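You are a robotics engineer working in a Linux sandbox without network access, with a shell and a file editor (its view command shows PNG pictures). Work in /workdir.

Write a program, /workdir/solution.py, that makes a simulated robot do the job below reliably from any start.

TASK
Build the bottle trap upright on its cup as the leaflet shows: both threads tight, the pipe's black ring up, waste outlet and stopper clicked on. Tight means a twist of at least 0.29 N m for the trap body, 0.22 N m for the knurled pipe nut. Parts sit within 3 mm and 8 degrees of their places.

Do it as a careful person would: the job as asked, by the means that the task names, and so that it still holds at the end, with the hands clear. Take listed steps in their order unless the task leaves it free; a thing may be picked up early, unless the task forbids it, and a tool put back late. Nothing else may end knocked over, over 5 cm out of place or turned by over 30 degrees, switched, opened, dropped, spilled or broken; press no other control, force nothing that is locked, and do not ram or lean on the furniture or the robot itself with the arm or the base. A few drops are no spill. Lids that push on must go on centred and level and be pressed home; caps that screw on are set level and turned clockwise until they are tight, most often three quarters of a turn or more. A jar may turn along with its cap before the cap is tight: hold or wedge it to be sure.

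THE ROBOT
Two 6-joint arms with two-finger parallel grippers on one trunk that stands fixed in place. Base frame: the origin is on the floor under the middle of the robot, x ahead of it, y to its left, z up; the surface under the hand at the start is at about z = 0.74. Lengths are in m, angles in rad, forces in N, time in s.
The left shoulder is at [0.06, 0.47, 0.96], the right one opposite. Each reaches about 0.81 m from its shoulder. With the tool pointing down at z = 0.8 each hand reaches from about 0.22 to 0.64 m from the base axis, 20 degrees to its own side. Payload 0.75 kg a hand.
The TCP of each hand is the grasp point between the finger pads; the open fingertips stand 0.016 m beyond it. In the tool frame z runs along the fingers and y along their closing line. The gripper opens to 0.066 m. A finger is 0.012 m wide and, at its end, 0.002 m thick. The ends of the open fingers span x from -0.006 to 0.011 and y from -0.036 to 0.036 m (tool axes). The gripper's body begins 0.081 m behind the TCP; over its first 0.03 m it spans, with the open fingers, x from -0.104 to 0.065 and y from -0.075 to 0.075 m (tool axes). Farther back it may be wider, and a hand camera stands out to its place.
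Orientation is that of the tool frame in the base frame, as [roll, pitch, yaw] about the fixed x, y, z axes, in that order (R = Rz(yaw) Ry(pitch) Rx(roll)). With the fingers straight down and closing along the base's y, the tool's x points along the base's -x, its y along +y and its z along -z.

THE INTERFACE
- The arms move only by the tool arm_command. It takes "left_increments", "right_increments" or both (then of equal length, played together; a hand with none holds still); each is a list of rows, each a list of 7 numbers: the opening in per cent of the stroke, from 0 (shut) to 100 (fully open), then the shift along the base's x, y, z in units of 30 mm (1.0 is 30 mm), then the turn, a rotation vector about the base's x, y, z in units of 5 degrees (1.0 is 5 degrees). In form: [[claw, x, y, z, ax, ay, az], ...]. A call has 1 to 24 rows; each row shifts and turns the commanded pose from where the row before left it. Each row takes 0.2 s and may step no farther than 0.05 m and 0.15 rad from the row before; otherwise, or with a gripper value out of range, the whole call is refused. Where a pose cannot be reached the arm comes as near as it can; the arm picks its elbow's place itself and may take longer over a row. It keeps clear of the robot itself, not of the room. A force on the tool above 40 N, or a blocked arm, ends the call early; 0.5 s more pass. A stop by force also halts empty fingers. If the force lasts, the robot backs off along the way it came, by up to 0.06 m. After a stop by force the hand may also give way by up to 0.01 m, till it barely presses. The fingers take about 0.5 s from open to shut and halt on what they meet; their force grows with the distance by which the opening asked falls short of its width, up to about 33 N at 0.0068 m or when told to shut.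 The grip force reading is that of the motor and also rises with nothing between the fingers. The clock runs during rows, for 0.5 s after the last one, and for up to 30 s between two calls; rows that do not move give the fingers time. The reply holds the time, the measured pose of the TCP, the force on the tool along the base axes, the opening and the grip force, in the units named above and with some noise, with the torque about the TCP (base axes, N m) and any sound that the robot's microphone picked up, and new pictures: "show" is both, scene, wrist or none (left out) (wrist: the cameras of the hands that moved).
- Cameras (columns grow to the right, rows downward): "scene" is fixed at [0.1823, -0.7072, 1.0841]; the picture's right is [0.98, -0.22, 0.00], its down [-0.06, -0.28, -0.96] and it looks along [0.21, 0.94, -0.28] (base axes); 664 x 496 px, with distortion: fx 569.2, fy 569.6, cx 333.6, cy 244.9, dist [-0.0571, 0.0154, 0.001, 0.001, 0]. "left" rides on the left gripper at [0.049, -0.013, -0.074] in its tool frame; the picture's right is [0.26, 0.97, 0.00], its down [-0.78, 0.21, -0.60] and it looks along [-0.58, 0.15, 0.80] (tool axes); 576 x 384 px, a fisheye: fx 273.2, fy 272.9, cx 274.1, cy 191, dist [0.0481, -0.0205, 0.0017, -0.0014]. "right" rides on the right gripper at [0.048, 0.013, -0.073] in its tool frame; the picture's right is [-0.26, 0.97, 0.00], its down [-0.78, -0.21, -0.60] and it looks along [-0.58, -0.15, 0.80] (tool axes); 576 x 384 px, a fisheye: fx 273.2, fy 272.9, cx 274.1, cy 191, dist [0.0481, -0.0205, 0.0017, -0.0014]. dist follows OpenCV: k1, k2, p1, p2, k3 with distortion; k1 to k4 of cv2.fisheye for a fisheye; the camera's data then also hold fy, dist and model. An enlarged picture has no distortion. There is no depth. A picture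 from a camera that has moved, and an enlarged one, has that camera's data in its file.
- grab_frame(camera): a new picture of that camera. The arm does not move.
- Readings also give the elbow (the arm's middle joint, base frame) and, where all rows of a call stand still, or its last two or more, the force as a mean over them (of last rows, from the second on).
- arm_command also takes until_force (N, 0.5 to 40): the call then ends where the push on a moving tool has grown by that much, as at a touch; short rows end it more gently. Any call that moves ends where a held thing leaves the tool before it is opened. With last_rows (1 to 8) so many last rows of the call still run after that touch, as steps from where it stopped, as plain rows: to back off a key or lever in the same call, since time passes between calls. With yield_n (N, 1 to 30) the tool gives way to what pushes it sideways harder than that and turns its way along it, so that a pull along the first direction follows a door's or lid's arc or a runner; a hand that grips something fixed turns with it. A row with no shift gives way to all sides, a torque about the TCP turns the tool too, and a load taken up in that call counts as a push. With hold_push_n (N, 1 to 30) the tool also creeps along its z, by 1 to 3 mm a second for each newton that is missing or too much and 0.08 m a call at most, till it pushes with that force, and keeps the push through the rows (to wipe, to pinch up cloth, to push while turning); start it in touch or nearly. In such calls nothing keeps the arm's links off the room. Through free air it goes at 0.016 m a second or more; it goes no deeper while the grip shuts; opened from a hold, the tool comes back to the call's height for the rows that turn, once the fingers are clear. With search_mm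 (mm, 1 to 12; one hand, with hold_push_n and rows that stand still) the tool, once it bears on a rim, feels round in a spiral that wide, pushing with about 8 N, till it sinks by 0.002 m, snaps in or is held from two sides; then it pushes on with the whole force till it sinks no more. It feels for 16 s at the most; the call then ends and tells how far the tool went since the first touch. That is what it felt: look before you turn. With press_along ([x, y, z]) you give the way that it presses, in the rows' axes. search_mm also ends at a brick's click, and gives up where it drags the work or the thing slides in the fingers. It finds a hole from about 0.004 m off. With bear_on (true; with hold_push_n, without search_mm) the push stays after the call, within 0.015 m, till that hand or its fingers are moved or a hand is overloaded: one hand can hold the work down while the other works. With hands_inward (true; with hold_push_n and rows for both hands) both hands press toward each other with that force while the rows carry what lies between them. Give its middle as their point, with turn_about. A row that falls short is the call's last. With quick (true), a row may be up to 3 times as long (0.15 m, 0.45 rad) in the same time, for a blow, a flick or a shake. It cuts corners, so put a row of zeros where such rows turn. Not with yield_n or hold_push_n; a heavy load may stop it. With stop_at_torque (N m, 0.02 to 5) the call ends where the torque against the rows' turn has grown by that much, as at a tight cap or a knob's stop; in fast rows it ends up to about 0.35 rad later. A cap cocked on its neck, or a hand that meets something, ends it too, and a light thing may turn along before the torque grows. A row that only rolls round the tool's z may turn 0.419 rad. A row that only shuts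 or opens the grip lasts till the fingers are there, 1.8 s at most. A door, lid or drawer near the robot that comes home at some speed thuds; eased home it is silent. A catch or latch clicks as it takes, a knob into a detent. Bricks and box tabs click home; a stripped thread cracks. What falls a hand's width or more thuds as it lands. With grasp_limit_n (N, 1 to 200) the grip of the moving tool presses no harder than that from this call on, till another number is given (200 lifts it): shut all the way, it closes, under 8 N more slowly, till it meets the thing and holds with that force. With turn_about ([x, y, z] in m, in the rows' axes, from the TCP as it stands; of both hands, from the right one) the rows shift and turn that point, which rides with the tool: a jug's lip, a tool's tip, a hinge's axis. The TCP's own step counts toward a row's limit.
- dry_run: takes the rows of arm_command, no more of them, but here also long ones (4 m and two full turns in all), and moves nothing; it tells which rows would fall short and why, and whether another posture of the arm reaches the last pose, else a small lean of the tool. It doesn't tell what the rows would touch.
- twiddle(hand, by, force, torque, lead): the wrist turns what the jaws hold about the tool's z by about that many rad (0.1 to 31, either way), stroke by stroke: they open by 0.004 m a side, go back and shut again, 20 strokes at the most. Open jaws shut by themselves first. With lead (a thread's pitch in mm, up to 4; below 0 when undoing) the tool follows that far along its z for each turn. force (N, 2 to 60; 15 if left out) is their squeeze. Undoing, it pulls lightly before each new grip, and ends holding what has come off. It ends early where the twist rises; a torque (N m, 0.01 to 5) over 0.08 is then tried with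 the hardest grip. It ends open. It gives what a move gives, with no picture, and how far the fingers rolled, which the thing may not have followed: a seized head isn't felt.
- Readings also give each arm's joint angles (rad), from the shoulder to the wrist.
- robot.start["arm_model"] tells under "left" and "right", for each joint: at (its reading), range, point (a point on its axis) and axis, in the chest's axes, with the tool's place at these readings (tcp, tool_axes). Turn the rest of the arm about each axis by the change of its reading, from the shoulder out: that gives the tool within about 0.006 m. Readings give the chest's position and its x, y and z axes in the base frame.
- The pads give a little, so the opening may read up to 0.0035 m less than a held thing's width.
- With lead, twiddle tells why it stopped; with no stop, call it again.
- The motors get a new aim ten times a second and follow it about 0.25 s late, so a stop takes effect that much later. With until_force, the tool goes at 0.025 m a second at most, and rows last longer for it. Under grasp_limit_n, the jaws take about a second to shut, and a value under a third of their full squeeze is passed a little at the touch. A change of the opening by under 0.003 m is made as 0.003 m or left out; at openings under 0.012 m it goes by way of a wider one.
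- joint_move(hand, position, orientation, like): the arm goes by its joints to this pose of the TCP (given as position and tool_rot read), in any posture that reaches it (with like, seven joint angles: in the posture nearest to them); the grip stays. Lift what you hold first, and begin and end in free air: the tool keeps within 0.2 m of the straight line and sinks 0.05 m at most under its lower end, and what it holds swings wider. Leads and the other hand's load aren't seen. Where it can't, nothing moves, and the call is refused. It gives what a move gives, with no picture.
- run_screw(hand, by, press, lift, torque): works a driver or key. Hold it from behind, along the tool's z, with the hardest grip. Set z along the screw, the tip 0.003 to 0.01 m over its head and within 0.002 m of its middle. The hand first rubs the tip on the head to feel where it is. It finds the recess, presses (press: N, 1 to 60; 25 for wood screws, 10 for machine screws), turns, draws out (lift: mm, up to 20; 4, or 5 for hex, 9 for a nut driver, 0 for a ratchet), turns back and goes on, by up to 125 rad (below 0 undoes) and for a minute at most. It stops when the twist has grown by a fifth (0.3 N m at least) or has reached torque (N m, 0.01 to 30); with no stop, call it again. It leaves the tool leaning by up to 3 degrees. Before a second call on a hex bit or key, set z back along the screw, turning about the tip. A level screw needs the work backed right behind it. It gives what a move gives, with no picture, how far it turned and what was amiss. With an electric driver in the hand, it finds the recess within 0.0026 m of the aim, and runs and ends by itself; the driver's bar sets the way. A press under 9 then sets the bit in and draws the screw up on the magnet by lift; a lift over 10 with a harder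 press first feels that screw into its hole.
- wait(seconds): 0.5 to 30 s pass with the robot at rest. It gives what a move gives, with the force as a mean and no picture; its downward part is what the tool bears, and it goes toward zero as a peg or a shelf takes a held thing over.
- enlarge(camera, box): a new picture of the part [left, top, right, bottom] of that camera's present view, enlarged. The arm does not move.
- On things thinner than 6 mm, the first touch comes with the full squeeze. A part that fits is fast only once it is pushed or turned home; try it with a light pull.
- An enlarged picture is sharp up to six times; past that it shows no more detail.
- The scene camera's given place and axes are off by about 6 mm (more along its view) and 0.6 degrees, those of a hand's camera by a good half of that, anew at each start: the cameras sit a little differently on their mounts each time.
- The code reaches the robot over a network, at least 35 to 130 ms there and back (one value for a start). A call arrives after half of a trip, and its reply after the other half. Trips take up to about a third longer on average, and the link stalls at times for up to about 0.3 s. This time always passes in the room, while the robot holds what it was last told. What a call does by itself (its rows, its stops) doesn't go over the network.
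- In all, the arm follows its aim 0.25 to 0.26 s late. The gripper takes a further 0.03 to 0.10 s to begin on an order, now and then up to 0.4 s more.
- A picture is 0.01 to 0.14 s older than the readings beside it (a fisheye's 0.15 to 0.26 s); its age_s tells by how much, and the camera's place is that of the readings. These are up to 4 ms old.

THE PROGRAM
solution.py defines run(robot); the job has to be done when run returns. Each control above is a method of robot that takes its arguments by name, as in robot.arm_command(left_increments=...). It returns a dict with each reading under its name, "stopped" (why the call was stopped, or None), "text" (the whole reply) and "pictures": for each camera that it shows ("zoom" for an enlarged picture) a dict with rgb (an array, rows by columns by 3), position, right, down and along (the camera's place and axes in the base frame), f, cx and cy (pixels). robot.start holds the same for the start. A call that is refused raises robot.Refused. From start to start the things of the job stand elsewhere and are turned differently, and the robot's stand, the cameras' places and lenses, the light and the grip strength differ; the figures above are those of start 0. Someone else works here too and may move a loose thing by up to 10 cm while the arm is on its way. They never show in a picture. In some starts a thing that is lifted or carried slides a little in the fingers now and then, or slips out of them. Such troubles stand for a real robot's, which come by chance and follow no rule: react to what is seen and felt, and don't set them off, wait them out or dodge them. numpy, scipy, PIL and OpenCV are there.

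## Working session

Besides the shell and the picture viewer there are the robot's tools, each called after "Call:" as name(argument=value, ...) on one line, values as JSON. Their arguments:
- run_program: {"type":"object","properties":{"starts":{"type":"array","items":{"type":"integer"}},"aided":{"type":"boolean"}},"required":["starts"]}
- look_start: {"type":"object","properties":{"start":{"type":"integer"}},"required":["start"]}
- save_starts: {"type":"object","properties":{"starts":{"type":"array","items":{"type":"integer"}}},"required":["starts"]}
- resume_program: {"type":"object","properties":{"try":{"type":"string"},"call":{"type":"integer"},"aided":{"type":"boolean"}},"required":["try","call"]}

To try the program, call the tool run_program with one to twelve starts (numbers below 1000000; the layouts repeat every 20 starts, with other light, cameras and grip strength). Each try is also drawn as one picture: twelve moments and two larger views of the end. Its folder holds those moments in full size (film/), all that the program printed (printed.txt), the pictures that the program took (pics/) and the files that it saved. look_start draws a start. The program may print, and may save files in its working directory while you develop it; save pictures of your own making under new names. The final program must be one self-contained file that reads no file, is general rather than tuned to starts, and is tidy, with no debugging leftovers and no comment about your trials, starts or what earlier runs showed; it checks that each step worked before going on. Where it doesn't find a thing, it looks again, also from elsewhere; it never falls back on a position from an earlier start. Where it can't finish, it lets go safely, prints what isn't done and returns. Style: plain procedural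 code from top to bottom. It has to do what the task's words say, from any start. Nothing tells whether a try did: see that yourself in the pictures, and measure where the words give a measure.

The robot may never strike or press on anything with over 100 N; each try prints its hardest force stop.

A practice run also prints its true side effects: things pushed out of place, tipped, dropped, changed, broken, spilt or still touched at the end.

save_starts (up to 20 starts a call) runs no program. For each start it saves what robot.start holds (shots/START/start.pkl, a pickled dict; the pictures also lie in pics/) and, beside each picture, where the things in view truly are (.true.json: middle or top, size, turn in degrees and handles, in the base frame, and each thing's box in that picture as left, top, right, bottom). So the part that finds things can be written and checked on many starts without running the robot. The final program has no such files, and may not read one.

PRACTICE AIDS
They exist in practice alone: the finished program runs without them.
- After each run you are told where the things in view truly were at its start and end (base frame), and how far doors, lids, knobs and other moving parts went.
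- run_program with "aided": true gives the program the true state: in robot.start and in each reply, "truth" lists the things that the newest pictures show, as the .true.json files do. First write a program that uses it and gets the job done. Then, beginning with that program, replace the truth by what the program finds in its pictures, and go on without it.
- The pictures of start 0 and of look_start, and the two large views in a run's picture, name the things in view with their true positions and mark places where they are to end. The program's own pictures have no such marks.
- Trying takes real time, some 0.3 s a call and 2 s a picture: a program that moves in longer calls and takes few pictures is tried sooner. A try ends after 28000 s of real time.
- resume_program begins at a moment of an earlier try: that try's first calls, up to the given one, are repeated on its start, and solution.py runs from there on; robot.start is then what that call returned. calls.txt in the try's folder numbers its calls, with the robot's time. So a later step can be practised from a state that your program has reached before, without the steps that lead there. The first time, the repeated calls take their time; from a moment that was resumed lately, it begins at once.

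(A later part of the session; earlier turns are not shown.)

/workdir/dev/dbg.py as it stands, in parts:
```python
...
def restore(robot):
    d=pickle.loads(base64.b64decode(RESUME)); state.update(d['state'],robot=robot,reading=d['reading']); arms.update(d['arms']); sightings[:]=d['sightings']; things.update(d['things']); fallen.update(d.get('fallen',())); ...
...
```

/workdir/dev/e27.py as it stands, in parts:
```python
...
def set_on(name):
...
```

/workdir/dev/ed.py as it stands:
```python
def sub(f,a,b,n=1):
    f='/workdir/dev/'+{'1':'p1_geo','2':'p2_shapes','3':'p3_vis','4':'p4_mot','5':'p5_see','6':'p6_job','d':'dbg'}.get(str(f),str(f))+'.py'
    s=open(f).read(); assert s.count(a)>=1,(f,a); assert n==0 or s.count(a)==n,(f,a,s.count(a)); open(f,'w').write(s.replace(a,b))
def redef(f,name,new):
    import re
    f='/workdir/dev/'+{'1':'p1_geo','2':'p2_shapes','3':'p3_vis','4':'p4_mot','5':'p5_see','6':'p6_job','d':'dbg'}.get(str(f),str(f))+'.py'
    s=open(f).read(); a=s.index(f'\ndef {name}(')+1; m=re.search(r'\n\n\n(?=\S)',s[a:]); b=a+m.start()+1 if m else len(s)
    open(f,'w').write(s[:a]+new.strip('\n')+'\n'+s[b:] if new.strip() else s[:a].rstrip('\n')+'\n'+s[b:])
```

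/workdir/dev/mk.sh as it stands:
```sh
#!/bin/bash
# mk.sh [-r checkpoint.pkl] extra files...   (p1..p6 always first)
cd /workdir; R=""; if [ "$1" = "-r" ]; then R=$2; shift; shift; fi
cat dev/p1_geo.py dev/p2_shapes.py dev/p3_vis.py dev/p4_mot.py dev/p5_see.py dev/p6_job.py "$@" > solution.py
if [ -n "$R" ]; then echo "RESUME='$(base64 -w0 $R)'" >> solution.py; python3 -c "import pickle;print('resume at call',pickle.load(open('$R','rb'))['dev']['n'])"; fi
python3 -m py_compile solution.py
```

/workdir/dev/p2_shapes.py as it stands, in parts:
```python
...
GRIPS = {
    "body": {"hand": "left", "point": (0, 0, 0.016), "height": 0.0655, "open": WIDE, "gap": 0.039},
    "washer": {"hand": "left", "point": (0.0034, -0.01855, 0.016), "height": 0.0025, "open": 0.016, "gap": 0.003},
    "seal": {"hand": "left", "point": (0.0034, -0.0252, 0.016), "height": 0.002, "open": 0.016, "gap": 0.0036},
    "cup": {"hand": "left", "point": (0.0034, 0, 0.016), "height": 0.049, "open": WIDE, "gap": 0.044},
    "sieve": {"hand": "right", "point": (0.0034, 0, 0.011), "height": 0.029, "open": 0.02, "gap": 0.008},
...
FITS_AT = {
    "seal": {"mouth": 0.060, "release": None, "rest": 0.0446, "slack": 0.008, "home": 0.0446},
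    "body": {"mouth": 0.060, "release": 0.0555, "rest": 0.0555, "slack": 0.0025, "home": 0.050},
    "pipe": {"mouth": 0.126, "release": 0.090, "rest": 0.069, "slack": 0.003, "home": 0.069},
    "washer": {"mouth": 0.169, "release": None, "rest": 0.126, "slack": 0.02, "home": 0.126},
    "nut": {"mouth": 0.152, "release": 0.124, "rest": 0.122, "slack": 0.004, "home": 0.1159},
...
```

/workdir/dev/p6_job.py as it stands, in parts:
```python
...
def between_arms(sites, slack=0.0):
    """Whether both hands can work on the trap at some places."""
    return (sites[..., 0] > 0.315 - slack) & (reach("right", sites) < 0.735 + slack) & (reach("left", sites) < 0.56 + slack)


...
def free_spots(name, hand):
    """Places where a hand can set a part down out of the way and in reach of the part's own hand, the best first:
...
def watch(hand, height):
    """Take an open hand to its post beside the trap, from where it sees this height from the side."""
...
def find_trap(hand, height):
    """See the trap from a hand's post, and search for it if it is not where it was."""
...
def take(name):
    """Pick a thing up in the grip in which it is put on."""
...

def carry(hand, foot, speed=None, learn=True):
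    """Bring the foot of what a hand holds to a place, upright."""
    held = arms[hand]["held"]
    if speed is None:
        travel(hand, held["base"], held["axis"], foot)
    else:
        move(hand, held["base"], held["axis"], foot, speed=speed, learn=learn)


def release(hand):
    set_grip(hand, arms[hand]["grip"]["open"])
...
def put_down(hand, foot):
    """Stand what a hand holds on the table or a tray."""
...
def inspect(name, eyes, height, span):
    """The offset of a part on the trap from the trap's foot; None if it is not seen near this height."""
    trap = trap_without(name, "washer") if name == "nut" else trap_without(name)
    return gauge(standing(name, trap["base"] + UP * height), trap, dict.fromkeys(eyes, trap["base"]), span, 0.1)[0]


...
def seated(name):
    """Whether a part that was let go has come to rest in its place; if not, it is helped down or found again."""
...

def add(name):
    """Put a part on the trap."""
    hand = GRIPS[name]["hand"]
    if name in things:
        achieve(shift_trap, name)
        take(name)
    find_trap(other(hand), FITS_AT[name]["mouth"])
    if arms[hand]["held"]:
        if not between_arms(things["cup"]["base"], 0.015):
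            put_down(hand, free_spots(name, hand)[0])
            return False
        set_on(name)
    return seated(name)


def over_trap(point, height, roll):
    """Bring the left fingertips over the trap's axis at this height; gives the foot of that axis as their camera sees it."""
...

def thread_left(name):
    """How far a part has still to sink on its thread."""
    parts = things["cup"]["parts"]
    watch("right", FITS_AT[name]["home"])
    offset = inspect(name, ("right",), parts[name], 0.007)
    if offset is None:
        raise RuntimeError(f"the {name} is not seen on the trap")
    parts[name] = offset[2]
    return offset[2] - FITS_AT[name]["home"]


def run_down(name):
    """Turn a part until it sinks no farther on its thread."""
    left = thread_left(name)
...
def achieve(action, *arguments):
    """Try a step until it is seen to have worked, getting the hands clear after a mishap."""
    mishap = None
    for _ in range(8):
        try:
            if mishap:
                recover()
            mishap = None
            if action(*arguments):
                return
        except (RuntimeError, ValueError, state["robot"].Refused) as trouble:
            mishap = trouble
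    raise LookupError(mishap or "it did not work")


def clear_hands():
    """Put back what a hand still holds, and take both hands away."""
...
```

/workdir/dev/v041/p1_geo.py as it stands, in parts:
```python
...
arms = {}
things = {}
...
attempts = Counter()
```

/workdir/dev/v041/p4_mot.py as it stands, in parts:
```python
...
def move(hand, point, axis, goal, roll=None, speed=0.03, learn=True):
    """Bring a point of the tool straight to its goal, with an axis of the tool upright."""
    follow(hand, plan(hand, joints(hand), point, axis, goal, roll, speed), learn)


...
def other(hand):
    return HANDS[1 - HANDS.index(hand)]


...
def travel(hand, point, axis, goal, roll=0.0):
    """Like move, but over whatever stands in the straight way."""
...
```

```bash
cd /workdir; cat dev/p2_shapes.py | cut -c1-220; cat dev/p3_vis.py
```

```text
# Half cross-sections of the parts as (radius, height, marks) in mm. R marks a rim that shows as an edge,
# S a face that gives a silhouette.
SECTIONS = {
    "cup": [(0, 0, ""), (25.3, 0, ""), (26, 0.8, "RS"), (26, 41.2, ""), (26.9, 41.2, "RS"), (26.9, 44.5, "R"), (22.5, 44.5, "RS"), (22.5, 58.9, "R"), (21.5, 60, "R"), (19.4, 60, "R"), (19.4, 40.9, "R"), (21.9, 40.9, ""),
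    "seal": [(23.7, 0, "R"), (26.5, 0, ""), (27.1, 0.4, "RS"), (27.1, 4.8, "R"), (26.6, 5.1, ""), (23.7, 5.1, "R")],
    "washer": [(17.2, 0, "R"), (19.6, 0, ""), (20.1, 0.3, "RS"), (20.1, 5.6, "R"), (19.5, 6.1, ""), (17.2, 6.1, "R")],
    "body": [(23.5, 0, ""), (26.8, 0, ""), (27.3, 0.4, "RS"), (27.3, 16.3, "R"), (25.5, 16.3, "S"), (25.5, 60.2, "R"), (23, 62.8, ""), (20.4, 62.8, "RS"), (20.4, 75.3, "R"), (19.6, 76.2, "R"), (17.7, 76.2, "R"), (17.7, 6
    "spout": [(13.3, 20, ""), (17.1, 20, "S"), (16.9, 56, "R"), (13.3, 56, "R")],
    "pipe": [(12.8, 0, ""), (14.8, 0, ""), (16, 0.9, "RS"), (16, 89.2, "RS"), (16, 94.8, "RS"), (16, 98.8, "R"), (14.8, 100, "R"), (12.8, 100, "R")],
    "nut": [(21.6, 0, "R"), (25, 0, "RS"), (25, 18.6, "R"), (23.6, 20.1, "R"), (16.6, 20.1, "R"), (16.6, 16.7, "R"), (21.6, 16.7, "")],
    "outlet": [(17, 0, "R"), (20.1, 0, "R"), (20.5, 0.4, "S"), (20.5, 37.3, "R"), (29, 37.3, "RS"), (29, 38.7, "R"), (27.8, 40, "R"), (18.4, 40, "R"), (17.1, 36.9, "R"), (17.1, 17.1, ""), (11.8, 17.1, "R"), (11.8, 14.2, 
    "sieve": [(0, 0, ""), (15.3, 0, ""), (16.2, 1.2, "RS"), (16.2, 10.8, "R"), (12.3, 10.8, "R"), (12.3, 2, ""), (4.5, 2, "S"), (4.5, 32.8, "R"), (3.5, 33.9, "R"), (0, 33.9, "")],
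    "stopper": [(0, 8, ""), (5, 8, ""), (6, 0, "R"), (11.4, 0, "R"), (11.9, 1.1, "S"), (11.9, 8, "R"), (26.3, 8, "R"), (26.9, 8.7, "S"), (26.9, 14.8, "RS"), (22.4, 16.6, "S"), (16.1, 17.8, "S"), (9, 18.7, "S"), (0, 19, "
}
PROFILES = {name: np.array([corner[:2] for corner in section]) / 1000 for name, section in SECTIONS.items()}
EXTENTS = {name: profile.max(0) for name, profile in PROFILES.items()}
SPOUT_HEIGHT = 0.04
TRAY_HALF = np.array([0.14, 0.095])

# The colour of a part on circles of its skin, given as (radius, height) in mm.
COLOURS = {
    "seal": ("black", [(27.3, 2.5), (25.3, 5.3)]),
    "washer": ("blue", [(20.3, 3), (18.6, 6.3)]),
    "pipe": ("black", [(16.2, 92)]),
    "sieve": ("green", [(4.7, 30), (14.3, 11), (14.3, -0.2)]),
}

# Boxes that make up a hand behind its fingers, as ranges of x, y and z in tool axes: the two cameras, the rail and the wrist.
HAND_BOXES = (((49, 68), (-25, 25), (-90, -68)), ((-104, -25), (-25, 25), (-140, -100)), ((-18, 18), (-77, 77), (-103, -81)), ((-25, 25), (-25, 25), (-230, -130)))
HAND_BODY = np.vstack([np.stack(np.meshgrid(*(np.linspace(low, high, (high - low) // 26 + 2) for low, high in box)), -1).reshape(-1, 3) for box in HAND_BOXES]) / 1000

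# How each part is held: by which hand, the point of the tool that goes to the part's axis, its height on the part,
# the opening round the part before and after, and the opening read in the grip. Rings are taken by their wall.
GRIPS = {
    "body": {"hand": "left", "point": (0, 0, 0.016), "height": 0.0655, "open": WIDE, "gap": 0.039},
    "washer": {"hand": "left", "point": (0.0034, -0.01855, 0.016), "height": 0.0025, "open": 0.016, "gap": 0.003},
    "seal": {"hand": "left", "point": (0.0034, -0.0252, 0.016), "height": 0.002, "open": 0.016, "gap": 0.0036},
    "cup": {"hand": "left", "point": (0.0034, 0, 0.016), "height": 0.049, "open": WIDE, "gap": 0.044},
    "sieve": {"hand": "right", "point": (0.0034, 0, 0.011), "height": 0.029, "open": 0.02, "gap": 0.008},
    "nut": {"hand": "right", "point": (0.0034, 0, 0.010), "height": 0.012, "open": WIDE, "gap": 0.0486},
    "outlet": {"hand": "right", "point": (0.0034, 0, 0.008), "height": 0.038, "open": WIDE, "gap": 0.056},
    "pipe": {"hand": "right", "point": (0.0034, 0, 0.010), "height": 0.045, "open": WIDE, "gap": 0.030},
    "stopper": {"hand": "right", "point": (0.0034, 0, 0.010), "height": 0.011, "open": WIDE, "gap": 0.0525},
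}

# The tilts in degrees at which a part that has fallen may lie, and where it can then be pinched: by a hand that comes
# from the side of its top or of its foot, at which height, and how wide it is there.
RESTS = {"cup": (90, 180), "body": (92, 152, 180), "pipe": (90, 180), "nut": (90, 180), "outlet": (77, 180), "sieve": (90, 118), "stopper": (28, 90, 180)}
PINCHES = {
    "cup": (("top", 0.030, 0.052), ("foot", 0.020, 0.052)),
    "body": (("top", 0.072, 0.041), ("foot", 0.010, 0.0545)),
    "pipe": (("top", 0.055, 0.032), ("foot", 0.045, 0.032), ("top", 0.075, 0.032), ("foot", 0.025, 0.032), ("top", 0.035, 0.032)),
    "nut": (("top", 0.011, 0.050), ("foot", 0.009, 0.050)),
    "outlet": (("top", 0.038, 0.058), ("foot", 0.018, 0.041)),
    "sieve": (("top", 0.007, 0.0324), ("foot", 0.005, 0.0324)),
    "stopper": (("top", 0.012, 0.0538), ("foot", 0.011, 0.0538)),
}
RINGS = ("seal", "washer")
PINCH_POINT = np.array([0.0034, 0, 0.011])
FLOORS = {**dict.fromkeys(GRIPS, TRAY_FLOOR), "cup": TABLE, "seal": TABLE + 0.013, "washer": TABLE + 0.013}
REACH = {"left": 0.6, "right": 0.72}
SURVEY = {
    "left": ((0.32, 0.36), (0.30, 0.18), (0.45, 0.42), (0.45, 0.12), (0.42, 0.28)),
    "right": ((0.31, -0.1), (0.31, 0.06), (0.45, -0.05), (0.30, -0.22), (0.45, -0.2)),
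}
PARKING = {"left": np.array([0.3, 0.3, 1.02]), "right": np.array([0.3, -0.24, 1.02])}

# The right hand holds the cup against the twist from the side, low and tilted.
HOLD_POINT = np.array([0.0034, 0, 0.013])
HOLD_TILT = math.radians(61)
HOLD_HEIGHT = 0.036

# Heights of each part's foot above the table: where it must be centred to go on, where it is let go, where it comes
# to rest and how much higher it may stay, and where it ends once it is screwed or clicked home. The rings are let go
# with the fingertips just over the mouth.
FITS_AT = {
    "seal": {"mouth": 0.060, "release": None, "rest": 0.0446, "slack": 0.008, "home": 0.0446},
    "body": {"mouth": 0.060, "release": 0.0555, "rest": 0.0555, "slack": 0.0025, "home": 0.050},
    "pipe": {"mouth": 0.126, "release": 0.090, "rest": 0.069, "slack": 0.003, "home": 0.069},
    "washer": {"mouth": 0.169, "release": None, "rest": 0.126, "slack": 0.02, "home": 0.126},
    "nut": {"mouth": 0.152, "release": 0.124, "rest": 0.122, "slack": 0.004, "home": 0.1159},
    "outlet": {"mouth": 0.169, "release": 0.158, "rest": 0.156, "slack": 0.003, "home": 0.155},
    "sieve": {"mouth": 0.195, "release": 0.176, "rest": 0.1722, "slack": 0.003, "home": 0.1722},
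    "stopper": {"mouth": 0.206, "release": 0.2005, "rest": 0.199, "slack": 0.003, "home": 0.198},
}
# For the threads: the twist they need, and the fingertips' height on the part that is turned and the opening there.
THREADS = {"body": {"twist": 0.29, "height": 0.0655, "gap": 0.039}, "nut": {"twist": 0.22, "height": 0.007, "gap": 0.0484}}
PITCH = 0.002
STROKE = 5.8
TIPS = np.array([0.0, 0.0, 0.016])
TIP_MIDDLE = np.array([0.0034, 0.0, 0.016])
# The opening with which the fingertips press on the parts that click.
CLICKS = {"outlet": 0.045, "stopper": 0.012}

# Corners of a finger in tool axes, y counted from its side of the gap.
FINGER = np.array([[x, y, z] for z, xs, ys in ((16, (-1.5, 8.3), (0, 1.9)), (-14, (-12, 14.4), (2.9, 15)), (-45, (-23, 28), (5.9, 29)), (-85, (-25, 25), (9, 30))) for x in xs for y in ys]) / 1000
FINGER_FACES = np.unique(ConvexHull(FINGER).equations.round(6), axis=0)
FINGER_EDGES = ((3, 7), (2, 0), (0, 4))


def unit(vector):
    return np.asarray(vector, float) / np.linalg.norm(vector)


def heading(angle):
    return np.array([math.cos(angle), math.sin(angle), 0.0])


def turn(vector):
    return Rotation.from_rotvec(vector).as_matrix()


def turn_between(a, b):
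    return Rotation.from_matrix(b @ a.T).as_rotvec()


def nearest_rotation(matrix):
    u, _, vt = np.linalg.svd(matrix)
    return u @ vt


def across(axis, hint):
    first = hint - axis * (hint @ axis)
    first = unit(first if np.linalg.norm(first) > 1e-9 else np.cross(axis, [0.6, 0.8, 0.0]))
    return first, np.cross(axis, first)


def project(view, points):
    local = (np.asarray(points) - view["at"]) @ view["axes"]
    x, y, z = local[..., 0], local[..., 1], local[..., 2]
    if view.get("model") == "fisheye":
        radius = np.hypot(x, y) + 1e-12
        angle = np.arctan2(radius, z)
        k, a2 = view["dist"], angle * angle
        scale = angle * (1 + a2 * (k[0] + a2 * (k[1] + a2 * (k[2] + a2 * k[3])))) / radius
    else:
        scale = 1 / np.maximum(z, 1e-4)
    return np.stack([view["cx"] + view["f"] * scale * x, view["cy"] + view.get("fy", view["f"]) * scale * y], -1)


def make_view(picture, at, axes, fingers=()):
    smooth = cv2.GaussianBlur(np.sqrt(picture["rgb"].astype(np.float32) + 8) * 16, (0, 0), 0.9)
    return {**picture, "at": at, "axes": axes, "fingers": fingers, "smooth": smooth}


def inside(view, pixels, margin=4):
    height, width = view["rgb"].shape[:2]
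    return (pixels[..., 0] > margin) & (pixels[..., 0] < width - margin) & (pixels[..., 1] > margin) & (pixels[..., 1] < height - margin)


def behind_fingers(view, points):
    hit = np.zeros(len(points), bool)
    for origin, axes in view["fingers"]:
        normals = FINGER_FACES[:, :3] @ axes.T
        start = normals @ (view["at"] - origin) + FINGER_FACES[:, 3] - 0.0007
        rate = (points - view["at"]) @ normals.T
        crossing = -start / np.where(np.abs(rate) < 1e-12, 1e-12, rate)
        enter, leave = np.where(rate < 0, crossing, 0).max(1), np.where(rate >= 0, crossing, 1).min(1)
        hit |= enter < np.minimum(leave, 1)
    return hit


def behind_part(name, base, axis, eye, points):
    """Which points a turned part hides from the eye."""
    profile = PROFILES[name]
    start, ray = points - base, eye - points
    z0, dz = start @ axis, ray @ axis
    a = (ray * ray).sum(1) - dz * dz
    b = (start * ray).sum(1) - z0 * dz
    c = (start * start).sum(1) - z0 * z0
    r1, z1 = profile[:, :1], profile[:, 1:]
    r2, z2 = np.roll(r1, -1, 0), np.roll(z1, -1, 0)
    rise = np.where(np.abs(z2 - z1) < 2e-6, 2e-6, z2 - z1)
    slope = (r2 - r1) / rise
    r0, dr = r1 + slope * (z0 - z1), slope * dz
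    qa, qb, qc = a - dr * dr, b - r0 * dr, c - r0 * r0
    disc = qb * qb - qa * qc
    root = np.sqrt(np.maximum(disc, 0))
    hit = np.zeros(len(points), bool)
    for sign in (-1, 1):
        t = (-qb + sign * root) / np.where(np.abs(qa) < 1e-14, 1e-14, qa)
        share = (z0 + t * dz - z1) / rise
        hit |= ((disc > 0) & (t > 0) & (t < 1) & (share >= 0) & (share <= 1)).any(0)
    return hit


def part_edges(name, base, axis, eye, spacing):
    """Points and tangents on the rims and the silhouette of a turned part."""
    profile = PROFILES[name]
    e1, e2 = across(axis, eye - base)
    far, high = (eye - base) @ e1, (eye - base) @ axis
    step = np.roll(profile, -1, 0) - profile
    normal = np.stack([step[:, 1], -step[:, 0]], 1) / np.linalg.norm(step, axis=1)[:, None]
    rows = [np.zeros((0, 10))]
    for i, (_, _, marks) in enumerate(SECTIONS[name]):
        (r, z), (nr, nz) = profile[i], normal[i]
        if "R" in marks:
            count = max(16, int(2 * math.pi * r / spacing))
            phi = (np.arange(count) + 0.5) * 2 * math.pi / count
            rows.append(np.stack(np.broadcast_arrays(phi, r, z, *unit(normal[i] + normal[i - 1]), 1.0, 0.0, 0.0, i, 0.0), 1))
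        if "S" in marks and abs(cosine := (r - nz * (high - z) / nr) / max(far, 1e-6)) < 0.97:
            length = np.linalg.norm(step[i])
            count = max(1, int(length / spacing))
            share = np.tile((np.arange(count) + 0.5) / count, 2)
            phi = np.repeat([1, -1], count) * math.acos(cosine)
            rows.append(np.stack(np.broadcast_arrays(phi, r + share * step[i, 0], z + share * step[i, 1], nr, nz, 0.0, *step[i] / length, i, share), 1))
    phi, r, z, nr, nz, tphi, tr, tz, corner, share = np.vstack(rows).T[:, :, None]
    radial = np.cos(phi) * e1 + np.sin(phi) * e2
    return base + r * radial + z * axis, tphi * np.cross(axis, radial) + tr * radial + tz * axis, nr * radial + nz * axis, np.hstack([corner, share, radial])


def solids(thing):
    """The turned solids of a thing: name, foot and axis of each."""
    found = [(name, thing["base"] + height * thing["axis"], thing["axis"]) for name, height in thing["parts"].items()]
    if "body" in thing["parts"] and thing.get("spout") is not None:
        found.append(("spout", thing["base"] + (thing["parts"]["body"] + SPOUT_HEIGHT) * thing["axis"], across(thing["axis"], thing["spout"])[0]))
    return found


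def in_sight(view, points, things):
    seen = inside(view, project(view, points)) & ~behind_fingers(view, points)
    for thing in things:
        for solid in solids(thing):
            seen[seen] = ~behind_part(*solid, view["at"], points[seen])
    return seen


def outline(view, thing, spacing, others=()):
    """The edge points of a thing that the camera sees, with their tangents."""
    points, tangents, outward, _ = map(np.vstack, zip(*(part_edges(*solid, view["at"], spacing) for solid in solids(thing))))
    seen = in_sight(view, points + 1e-4 * outward, [thing, *others])
    return points[seen], tangents[seen]


def edge_normals(view, points, tangents):
    pixels = project(view, points)
    along = project(view, points + 1e-4 * tangents) - pixels
    along /= np.linalg.norm(along, axis=-1)[..., None] + 1e-12
    return pixels, np.stack([-along[..., 1], along[..., 0]], -1)


def find_edges(view, pixels, normals, reach):
    """Offsets and strengths of the strongest edges on the normal through each pixel."""
    offsets = np.arange(-reach - 2, reach + 3, dtype=float)
    line = 0
    for side in (-2, 0, 2):
        at = (pixels + side * normals[:, ::-1] * [1, -1])[:, None] + offsets[:, None] * normals[:, None]
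        line = line + cv2.remap(view["smooth"], at.astype(np.float32), None, cv2.INTER_LINEAR, borderMode=cv2.BORDER_REPLICATE) / 3
    slope = np.linalg.norm(line[:, 2:] - line[:, :-2], axis=2) / 2
    before, here, after = slope[:, :-2], slope[:, 1:-1], slope[:, 2:]
    peak = np.where((here > before) & (here >= after), here, 0)
    shift = offsets[2:-2] + np.clip(0.5 * (before - after) / np.minimum(before - 2 * here + after, -1e-9), -0.5, 0.5)
    best = np.argsort(-peak, 1)[:, :5]
    peak = np.take_along_axis(peak, best, 1)
    return np.take_along_axis(shift, best, 1), peak ** 2 / (peak ** 2 + 1.5 ** 2)


def edge_field(view, blur):
    """Smoothed edge direction of each pixel as a double-angle vector."""
    gx = cv2.Sobel(view["smooth"], cv2.CV_32F, 1, 0) / 8
    gy = cv2.Sobel(view["smooth"], cv2.CV_32F, 0, 1) / 8
    xx, yy, xy = (gx * gx).sum(2), (gy * gy).sum(2), (gx * gy).sum(2)
    return cv2.GaussianBlur(np.dstack([xx - yy, 2 * xy]) / (xx + yy + 14)[..., None], (0, 0), blur)


def edge_score(field, pixels, normals, weights=None):
    value = cv2.remap(field, pixels.astype(np.float32), None, cv2.INTER_LINEAR)
    nx, ny = normals[..., 0], normals[..., 1]
    return np.average(value[..., 0] * (nx * nx - ny * ny) + value[..., 1] * 2 * nx * ny, -1, weights)


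def balance(pixels, normals):
    """Weights that give all sides of an outline the same say, however many rims crowd on one of them."""
    facing = normals * np.sign(((pixels - (pixels.min(0) + pixels.max(0)) / 2) * normals).sum(1) + 1e-9)[:, None]
    return 1 / (np.maximum(facing @ facing.T, 0) ** 4).sum(1)


def snap(view, points, tangents, centre, blur, stiffness, pull):
    """The shift and turn about centre that lay model edges on the picture's edges, and how well each point then matches."""
    pixels, normals = edge_normals(view, points, tangents)
    offsets, strengths = find_edges(view, pixels, normals, int(3 * blur + 2))
    slope = np.stack([((project(view, points + 1e-5 * e) - pixels) * normals).sum(1) / 1e-5 for e in np.eye(3)], 1)
    jacobian = np.hstack([slope, np.cross(points - centre, slope)])
    move = np.zeros(6)
    for _ in range(6):
        belief = strengths * np.exp(-0.5 * ((offsets - (jacobian @ move)[:, None]) / blur) ** 2)
        belief /= (belief.sum(1)[:, None] + 0.15) * blur ** 2
        move = np.linalg.solve(jacobian.T @ (belief.sum(1)[:, None] * jacobian) + np.diag(stiffness), jacobian.T @ (belief * offsets).sum(1) + stiffness * pull)
    return move, (strengths * np.exp(-0.5 * ((offsets - (jacobian @ move)[:, None]) / 1.2) ** 2)).max(1)


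def name_of(thing):
    return next(iter(thing["parts"]))


def height_of(thing):
    return max(height + EXTENTS[name][1] for name, height in thing["parts"].items())


def middle_of(thing):
    return thing["base"] + thing["axis"] * height_of(thing) / 2


def lowest(thing):
    return min(base[2] + (PROFILES[name] @ [-math.hypot(*axis[:2]), axis[2]]).min() for name, base, axis in solids(thing))


def is_upright(thing):
    return thing["axis"][2] > 0.92


def rest_tilts(parts):
    return np.radians((0, *RESTS.get(list(parts)[-1], ())))


def lying_poses(parts, tilts):
    """The poses in which a thing touches the table at these tilts, its middle over the origin."""
    poses = []
    for tilt in tilts:
        for yaw in np.radians(np.arange(0, 360, 10) if 0 < tilt < 3 else [0]):
            thing = {"parts": parts, "base": np.zeros(3), "axis": heading(yaw) * math.sin(tilt) + UP * math.cos(tilt)}
            poses.append({**thing, "base": UP * (TABLE + 0.003 - lowest(thing)) - middle_of(thing) * [1, 1, 0]})
    return poses


def refine(view, thing, others=(), blurs=(5, 3, 2, 1.3, 1, 1), lean=0.05, upright=None):
    thing, upright = dict(thing), thing["axis"] if upright is None else upright
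    stiffness = np.array([1e4, 1e4, 1e4, *[10 / lean ** 2] * 3])
    for blur in blurs:
        points, tangents = outline(view, thing, 0.001, others)
        thing["count"] = len(points)
        if len(points) < 30:
            return {**thing, "match": 0.0}
        centre = points.mean(0)
        move, matches = snap(view, points, tangents, centre, blur, stiffness, np.r_[0, 0, 0, np.cross(thing["axis"], upright)])
        thing["base"], thing["axis"] = centre + move[:3] + turn(move[3:]) @ (thing["base"] - centre), turn(move[3:]) @ thing["axis"]
    return {**thing, "match": matches.mean(), "all round": np.average(matches, weights=balance(*edge_normals(view, points, tangents)))}


def find_spout(view, thing, others=(), near=None):
    """The way in which the picture best shows the spout of a thing's body pointing, near a given way or any."""
    field = edge_field(view, 0.0008 * view["f"] / np.linalg.norm(thing["base"] - view["at"]))
    e1, e2 = across(thing["axis"], view["at"] - thing["base"])

    def merit(way):
        trial = {**thing, "spout": way}
        points, tangents, outward, _ = part_edges(*solids(trial)[-1], view["at"], 0.002)
        seen = in_sight(view, points + 1e-4 * outward, [trial, *others])
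        return (edge_score(field, *edge_normals(view, points[None, seen], tangents[seen]))[0] - 0.15) * seen.sum() if seen.any() else 0

    ways = [math.cos(angle) * e1 + math.sin(angle) * e2 for angle in np.arange(0, 2 * math.pi, 0.04)]
    return max((way for way in ways if near is None or way @ near > 0.97 * (ways @ near).max()), key=merit)


def fit(view, thing, others=(), span=0.012, depth=0.012, lean=0.05, tries=4):
    """The place and axis near the given ones at which a thing best matches the picture, refined from so many starts."""
    spout, thing = thing.get("spout") if thing.get("gripped") else None, {**thing, "spout": None}
    points, tangents = outline(view, thing, 0.003, others)
    if len(points) < 10:
        return {**thing, "match": 0.0, "count": 0}
    ray = points.mean(0) - view["at"]
    e1, e2 = across(unit(ray), view["axes"][:, 0])
    field = edge_field(view, max(1, 0.0006 * view["f"] / np.linalg.norm(ray)))
    grid = np.arange(-span, span + 1e-9, 0.001)
    plane = (grid[:, None, None] * e1 + grid[:, None] * e2).reshape(-1, 3)
    starts = []
    for deep in np.linspace(-depth, depth, 2 * math.ceil(depth / 0.004) + 1):
        shifts = plane + deep * unit(ray)
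        scores = edge_score(field, *edge_normals(view, points + shifts[:, None], tangents))
        apart = np.where(np.linalg.norm(plane - plane[scores.argmax()], axis=1) > 0.005, scores, -1)
        starts += [(scores.max(), shifts[scores.argmax()]), (apart.max() - 2, shifts[apart.argmax()])]
    starts.sort(key=lambda start: -start[0])
    found = max((refine(view, {**thing, "base": thing["base"] + shift}, others, lean=lean) for score, shift in starts[:tries] if score > -2), key=lambda found: found["match"])
    if "body" in thing["parts"] and found["match"] > 0.3:
        spouted = refine(view, {**found, "spout": find_spout(view, found, others, spout)}, others, (3, 2, 1.3, 1), lean, thing["axis"])
        return max({**found, "spout": spout}, spouted, key=lambda found: found["match"])
    return found


def find_mount(picture, at, axes, gap):
    """Where a hand's camera sits in tool axes, from the edges of the fingers in its picture."""
    view = make_view(picture, at, axes)
    share = np.linspace(0.08, 0.92, 16)[:, None]
    edges = [((FINGER[a] + [0, gap / 2, 0]) * [1, side, 1], (FINGER[b] - FINGER[a]) * [1, side, 1]) for side in (-1, 1) for a, b in FINGER_EDGES]
    points = np.vstack([start + share * way for start, way in edges])
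    tangents = np.repeat([unit(way) for _, way in edges], len(share), 0)
    grid = np.arange(-0.0105, 0.011, 0.00075)
    shifts = np.stack(np.meshgrid(grid, grid, grid), -1).reshape(-1, 3)
    view["at"] = at - shifts[edge_score(edge_field(view, 2.0), *edge_normals(view, points + shifts[:, None], tangents)).argmax()]
    for blur in (3, 2, 1, 1):
        seen = inside(view, project(view, points))
        move, matches = snap(view, points[seen], tangents[seen], view["at"], blur, np.array([1e4] * 3 + [1e9] * 3), np.zeros(6))
        view["at"] = view["at"] - move[:3]
    return view["at"], matches.mean()


def candidates(view, models, spot, extent, least, known=()):
    """The models, shifted over the table round a spot to where their outlines match the picture outside some known clouds of points, the best first."""
    field = edge_field(view, 0.0012 * view["f"] / np.linalg.norm(np.r_[spot[:2], TABLE] - view["at"]))
    for cloud in known:
        hull = cv2.convexHull(project(view, cloud).astype(np.int32))
        cv2.polylines(cv2.fillConvexPoly(field, hull, 0), [hull], True, 0, 11)
    fine, coarse = np.arange(-0.019, 0.02, 0.002), np.arange(-extent, extent + 0.01, 0.04)
    shifts = np.stack(np.meshgrid(fine, fine, [0.0]), -1).reshape(-1, 3)
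    cells = np.stack(np.meshgrid(spot[0] + coarse, spot[1] + coarse, [0.0]), -1).reshape(-1, 3)
    cells = cells[(cells[:, 0] > 0.19) & (cells[:, 0] < 0.65)]
    scored = []
    for model in models:
        for cell in cells[inside(view, project(view, cells + middle_of(model)))]:
            points, tangents = outline({**view, "fingers": ()}, {**model, "base": model["base"] + cell}, 0.004)
            if len(points) >= 15:
                pixels, normals = edge_normals(view, points, tangents)
                scores = edge_score(field, project(view, points + shifts[:, None]), normals, balance(pixels, normals))
                if scores.max() > least and in_sight(view, points + shifts[scores.argmax()], []).mean() > 0.75:
                    scored.append((scores.max(), {**model, "base": model["base"] + cell + shifts[scores.argmax()]}))
    return [model for _, model in sorted(scored, key=lambda pair: -pair[0])]


def lying_fits(view, parts, spot, others):
    """Fits of a thing that has fallen near a spot, from the poses in which it rests by itself and those in which it may lean on something."""
    leans, fits = np.radians(np.arange(12, 170 if list(parts)[-1] in RESTS else 40, 12)), []
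    for tilts, count in [([tilt], 3) for tilt in rest_tilts(parts)] + [(leans, 12)]:
        starts = []
        for start in candidates(view, lying_poses(parts, tilts), spot, 0.02, 0.1):
            if len(starts) < count and all(start["axis"] @ taken["axis"] < 0.975 for taken in starts):
                starts.append(start)
        fits += [fit(view, start, others, 0.005, 0.012, 0.1) for start in starts]
    best = sorted((found for found in fits if found["count"] > 100), key=evidence)[-4:]
    fits += [fit(view, found, others, 0.004, 0.008, 0.1) for found in best]
    return [found for found in fits if found["count"] > 100 and -0.012 < lowest(found) - TABLE < 0.022]


def evidence(found):
    """How much speaks for a fit; a tilt at which the thing must lean on something counts less."""
    rests = np.abs(rest_tilts(found["parts"]) - math.acos(np.clip(found["axis"][2], -1, 1))).min() < 0.18
    return (found["all round"] - 0.35) * found["count"] * (1 if rests else 0.7)


def colour_fits(view, thing, others=()):
    """Whether a part has its own colour where the picture shows it."""
    name = name_of(thing)
    if name not in COLOURS:
        return True
    colour, circles = COLOURS[name]
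    e1, e2 = across(thing["axis"], view["at"] - thing["base"])
    points = np.array([thing["base"] + (r * (math.cos(angle) * e1 + math.sin(angle) * e2) + z * thing["axis"]) / 1000 for r, z in circles for angle in np.arange(0, 6.28, 0.1)])
    points = points[in_sight(view, points, [thing, *others])]
    if len(points) < 5:
        return False
    columns, rows = project(view, points).round().astype(int).T
    red, green, blue = np.median(view["rgb"][rows, columns], 0)
    return {"black": green < 0.55 * np.percentile(view["rgb"][..., 1], 80), "blue": blue > 1.1 * red, "green": green > 1.08 * max(red, blue)}[colour]


def find_tray(views, near):
    """The middle and the two level axes of the tray whose rim matches these pictures best."""
    grid, share = np.arange(-0.05, 0.051, 0.004), np.linspace(-0.85, 0.85, 12)[:, None]
    middles = np.stack(np.meshgrid(near[0] + grid, near[1] + grid, TRAY_RIM), -1).reshape(-1, 3)
    fields, found = [edge_field(view, 2.0) for view in views], []
    for angle in np.arange(0, math.pi, 0.035):
        axes = np.array([heading(angle), heading(angle + math.pi / 2)])
        halves = axes * TRAY_HALF[:, None]
        points = np.vstack([side * halves[k] + share * halves[1 - k] for k in (0, 1) for side in (-1, 1)])
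        tangents = np.repeat(axes[::-1], 2 * len(share), 0)
        scores = sum(edge_score(field, project(view, middles[:, None] + points), edge_normals(view, middles.mean(0) + points, tangents)[1]) for view, field in zip(views, fields))
        found.append((scores.max(), middles[scores.argmax()], axes))
    return max(found, key=lambda tray: tray[0])[1:]
```

```bash
cd /workdir; mkdir -p dev/v042; cp dev/p?_*.py dev/v042/; cat > /tmp/ed13.py <<'EOF'
exec(open('/workdir/dev/ed.py').read())
redef(6,'carry','''
def carry(hand, foot, speed=None, learn=True):
    """Bring the foot of what a hand holds to a place, upright; the wrist rolls to make up for a thing that leans sideways in a tilted grip."""
    held = arms[hand]["held"]
    x, y, _ = held["axis"]
    if speed is None:
        travel(hand, held["base"], held["axis"], foot, math.atan(-y / x) if x < -0.25 and abs(y) > 0.09 else 0.0)
    else:
        move(hand, held["base"], held["axis"], foot, speed=speed, learn=learn)
''')
redef(6,'add','''
def add(name):
    """Put a part on the trap; one that will not go on is set down and gripped anew."""
    hand = GRIPS[name]["hand"]
    if name in things:
        achieve(shift_trap, name)
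        take(name)
    find_trap(other(hand), FITS_AT[name]["mouth"])
    if arms[hand]["held"]:
        attempts[name, "set on"] += 1
        if attempts[name, "set on"] % 4 == 0 or not between_arms(things["cup"]["base"], 0.015):
            put_down(hand, free_spots(name, hand)[0])
            return False
        set_on(name)
    return seated(name)
''')
redef(6,'thread_left','''
def thread_left(name):
    """How far a part has still to sink on its thread."""
    home = FITS_AT[name]["home"]
    watch("right", home)
    for _ in range(2):
        offset = inspect(name, ("right",), things["cup"]["parts"][name], 0.007)
        if offset is not None:
            things["cup"]["parts"][name] = offset[2]
            return offset[2] - home
        find_trap("right", home)
    raise RuntimeError(f"the {name} is not seen on the trap")
''')
sub(6,'''    for _ in range(8):
        try:
            if mishap:''','''    for _ in range(11):
        try:
            if mishap:''')
EOF
python3 /tmp/ed13.py; ls runs/042_start1/ | grep ck_; grep -n "EXC\|> add\|> take" runs/042_start1/trace.txt | tail -30 | cut -c1-160; cat dev/e27.py
```

```text
ck_0004_survey_.pkl
ck_0040_add_seal.pkl
ck_0082_add_seal.pkl
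ck_0094_add_seal.pkl
ck_0104_add_seal.pkl
ck_0135_add_body.pkl
ck_0162_screw_body.pkl
ck_0256_add_pipe.pkl
ck_0306_add_washer.pkl
ck_0329_add_washer.pkl
ck_0357_add_nut.pkl
ck_0394_screw_nut.pkl
ck_0489_add_outlet.pkl
ck_0521_press_outlet.pkl
ck_0533_add_sieve.pkl
ck_0555_add_sieve.pkl
ck_0573_add_sieve.pkl
ck_0579_add_sieve.pkl
ck_0584_add_sieve.pkl
ck_0589_add_sieve.pkl
ck_0594_add_sieve.pkl
ck_0599_add_sieve.pkl
674: 329   > take(washer) t=625.4 real=891
733: 357 > add(nut) t=668.0 real=951
742: 357   > take(nut) t=668.0 real=952
950: 489 > add(outlet) t=951.8 real=1381
959: 489   > take(outlet) t=951.8 real=1381
1039: 533 > add(sieve) t=1024.0 real=1485
1048: 533   > take(sieve) t=1024.0 real=1486
1072: 548   EXC RuntimeError('dropped by the harness') 
1108: 555 > add(sieve) t=1057.9 real=1581
1117: 555   > take(sieve) t=1057.9 real=1581
1141: 570     EXC RuntimeError('the right arm cannot reach its goal') 
1142: 570   EXC RuntimeError('the right arm cannot reach its goal') 
1149: 573 > add(sieve) t=1110.8 real=1613
1155: 576     EXC RuntimeError('the right arm cannot reach its goal') 
1156: 576   EXC RuntimeError('the right arm cannot reach its goal') 
1163: 579 > add(sieve) t=1120.8 real=1626
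1169: 581     EXC RuntimeError('the right arm cannot reach its goal') 
1170: 581   EXC RuntimeError('the right arm cannot reach its goal') 
1177: 584 > add(sieve) t=1129.7 real=1637
1183: 586     EXC RuntimeError('the right arm cannot reach its goal') 
1184: 586   EXC RuntimeError('the right arm cannot reach its goal') 
1191: 589 > add(sieve) t=1138.5 real=1646
1197: 591     EXC RuntimeError('the right arm cannot reach its goal') 
1198: 591   EXC RuntimeError('the right arm cannot reach its goal') 
1205: 594 > add(sieve) t=1147.4 real=1657
1211: 596     EXC RuntimeError('the right arm cannot reach its goal') 
1212: 596   EXC RuntimeError('the right arm cannot reach its goal') 
1219: 599 > add(sieve) t=1156.4 real=1670
1225: 601     EXC RuntimeError('the right arm cannot reach its goal') 
1226: 601   EXC RuntimeError('the right arm cannot reach its goal') 

_set_on=set_on; PLAN={}
def set_on(name):
    if name not in PLAN: return _set_on(name)
    how=PLAN.pop(name); rng=DEV['rng']; hand=GRIPS[name]['hand']; held=arms[hand]['held']
    for k in range(300):
        c=things['cup']['base']+rng.uniform(0.055,0.09)*heading(rng.uniform(0,6.28)) if how=='trap' else state['homes'][name]+rng.uniform(0.025,0.05)*heading(rng.uniform(0,6.28))
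        foot=np.r_[c[:2],TABLE+0.02+k*0.0008]
        q=solve(hand,np.r_[joints(hand)[:5],0],held['base'],held['axis'],foot)
        if c[0]>0.27 and np.linalg.norm(pose(hand,q,held['base'])[0]-foot)<0.002 and path_clearance(hand,[q])[0,0]>0.015: break
    log('DROP',name,how,foot*1e3); carry(hand,foot); set_grip(hand,arms[hand]['grip']['open']); call('wait',seconds=1)
    raise RuntimeError('dropped by the harness')
def main(robot):
    rng=DEV['rng']=np.random.default_rng(int(abs(robot.start['left_position'][0]*1e4+robot.start['right_position'][1]*1e7)))
    PLAN['washer']=rng.choice(['trap','trap','stand']); PLAN[str(rng.choice(['nut','outlet','sieve','stopper']))]='trap'; PLAN[str(rng.choice(['sieve','stopper']))]='trap'
    if rng.random()<0.6: PLAN['seal']=rng.choice(['trap','stand','stand'])
    print({k:str(v) for k,v in PLAN.items()}); _run(robot)
```

```bash
cd /workdir; cat > dev/e28.py <<'EOF'

def main(robot):
    restore(robot)
    for step in [(add,'sieve'),(add,'stopper'),(press,'stopper')]: achieve(*step)
    clear_hands()
EOF
dev/mk.sh -r runs/042_start1/ck_0573_add_sieve.pkl dev/dbg.py dev/e28.py
```

```text
resume at call 573
```

Call:
resume_program(try="042_start1", call=573, aided=true)

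```text
start 1: the program ran to its end; ended at 1278 s after 101 calls; force stops 0; side effects: none; picture: runs/043_start1/film.png
truly, at the start (base frame, m): trap cup middle [0.39, 0.247, 0.77], turned -69.0 degrees; cup seal middle [0.297, 0.415, 0.755], turned -95.0 degrees; inlet pipe middle [0.453, 0.041, 0.795], turned -95.0 degrees; pipe washer middle [0.354, 0.491, 0.756], turned -95.0 degrees; hair sieve middle [0.368, 0.048, 0.762], turned -95.0 degrees; trap body middle [0.461, 0.452, 0.783], turned -95.0 degrees; knurled pipe nut middle [0.284, 0.056, 0.755], turned -95.0 degrees; waste outlet middle [0.401, -0.04, 0.765], turned -95.0 degrees; mushroom stopper middle [0.306, -0.031, 0.755], turned -95.0 degrees; brown waste tray middle [0.36, 0.009, 0.745], turned -95.0 degrees; brown trap tray middle [0.385, 0.448, 0.746], turned -95.0 degrees; bottle trap leaflet middle [0.681, 0.163, 0.873], turned -91.0 degrees
truly, at the end (base frame, m): trap cup middle [0.308, 0.157, 0.77], turned 146.0 degrees; cup seal middle [0.308, 0.156, 0.788], turned 54.0 degrees; inlet pipe middle [0.308, 0.157, 0.859], turned -65.0 degrees; pipe washer middle [0.308, 0.157, 0.869], turned -67.0 degrees; hair sieve middle [0.308, 0.157, 0.929], turned -81.0 degrees; trap body middle [0.31, 0.171, 0.828], turned 84.0 degrees; knurled pipe nut middle [0.308, 0.157, 0.866], turned -87.0 degrees; waste outlet middle [0.308, 0.157, 0.915], turned -79.0 degrees; mushroom stopper middle [0.308, 0.157, 0.948], turned -87.0 degrees; brown trap tray middle [0.385, 0.448, 0.746], turned -95.0 degrees; brown waste tray middle [0.36, 0.009, 0.745], turned -95.0 degrees; bottle trap leaflet middle [0.681, 0.163, 0.873], turned -91.0 degrees
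real 234
```

```bash
cd /workdir; dev/mk.sh; awk '{l=length($0); if(l>160)a++; else if(l>140)b++; else if(l>120)c++} END{print a,b,c,NR}' solution.py; awk 'length($0)>150{print NR": "length($0)}' solution.py | tr '\n' ' '; python3 -c "import black" ; python3 -c "import autopep8"; python3 -c "import yapf"
cat > dev/unused.py <<'EOF'
import ast,collections
src=open('/workdir/solution.py').read(); t=ast.parse(src)
loads=collections.Counter(n.id for n in ast.walk(t) if isinstance(n,ast.Name) and isinstance(n.ctx,ast.Load))
for n in t.body:
    names=[n.name] if isinstance(n,ast.FunctionDef) else [x.id for g in n.targets for x in ast.walk(g) if isinstance(x,ast.Name)] if isinstance(n,ast.Assign) else [a.asname or a.name for a in n.names] if isinstance(n,(ast.Import,ast.ImportFrom)) else []
    for k in names:
        if not loads[k]: print('unused',k)
    if isinstance(n,ast.FunctionDef):
        l={x.id for x in ast.walk(n) if isinstance(x,ast.Name) and isinstance(x.ctx,ast.Load)}
        s={x.id for x in ast.walk(n) if isinstance(x,ast.Name) and isinstance(x.ctx,ast.Store)}|{a.arg for a in n.args.args}
        if s-l-{'_'}: print(n.name,'unused locals',s-l-{'_'})
        top={m.name for m in t.body if isinstance(m,ast.FunctionDef)}
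        if s&top: print(n.name,'shadows',s&top)
        if not ast.get_docstring(n) and len(n.body)>3: print(n.name,'no doc')
EOF
python3 dev/unused.py
```

```text
16 29 67 1924
35: 253 38: 277 42: 242 43: 179 44: 224 60: 163 61: 166 79: 154 127: 195 237: 152 240: 157 319: 160 404: 175 429: 152 477: 176 496: 178 590: 159 685: 154 753: 172 816: 152 968: 162 1094: 159 1107: 170 1219: 165 1506: 179 1653: 151 project no doc
outline shadows {'outward'}
edge_normals no doc
find_edges shadows {'reach'}
snap shadows {'move'}
refine shadows {'move', 'upright'}
refine no doc
find_spout shadows {'outward'}
find_mount shadows {'move'}
call no doc
set_up_arm no doc
follow shadows {'travel'}
plan shadows {'swing'}
calibrate_mount no doc
set_up no doc
hold_cup no doc
unused run
run no docTraceback (most recent call last):
  File "<string>", line 1, in <module>
    import black
ModuleNotFoundError: No module named 'black'
Traceback (most recent call last):
  File "<string>", line 1, in <module>
    import autopep8
ModuleNotFoundError: No module named 'autopep8'
Traceback (most recent call last):
  File "<string>", line 1, in <module>
    import yapf
ModuleNotFoundError: No module named 'yapf'
```

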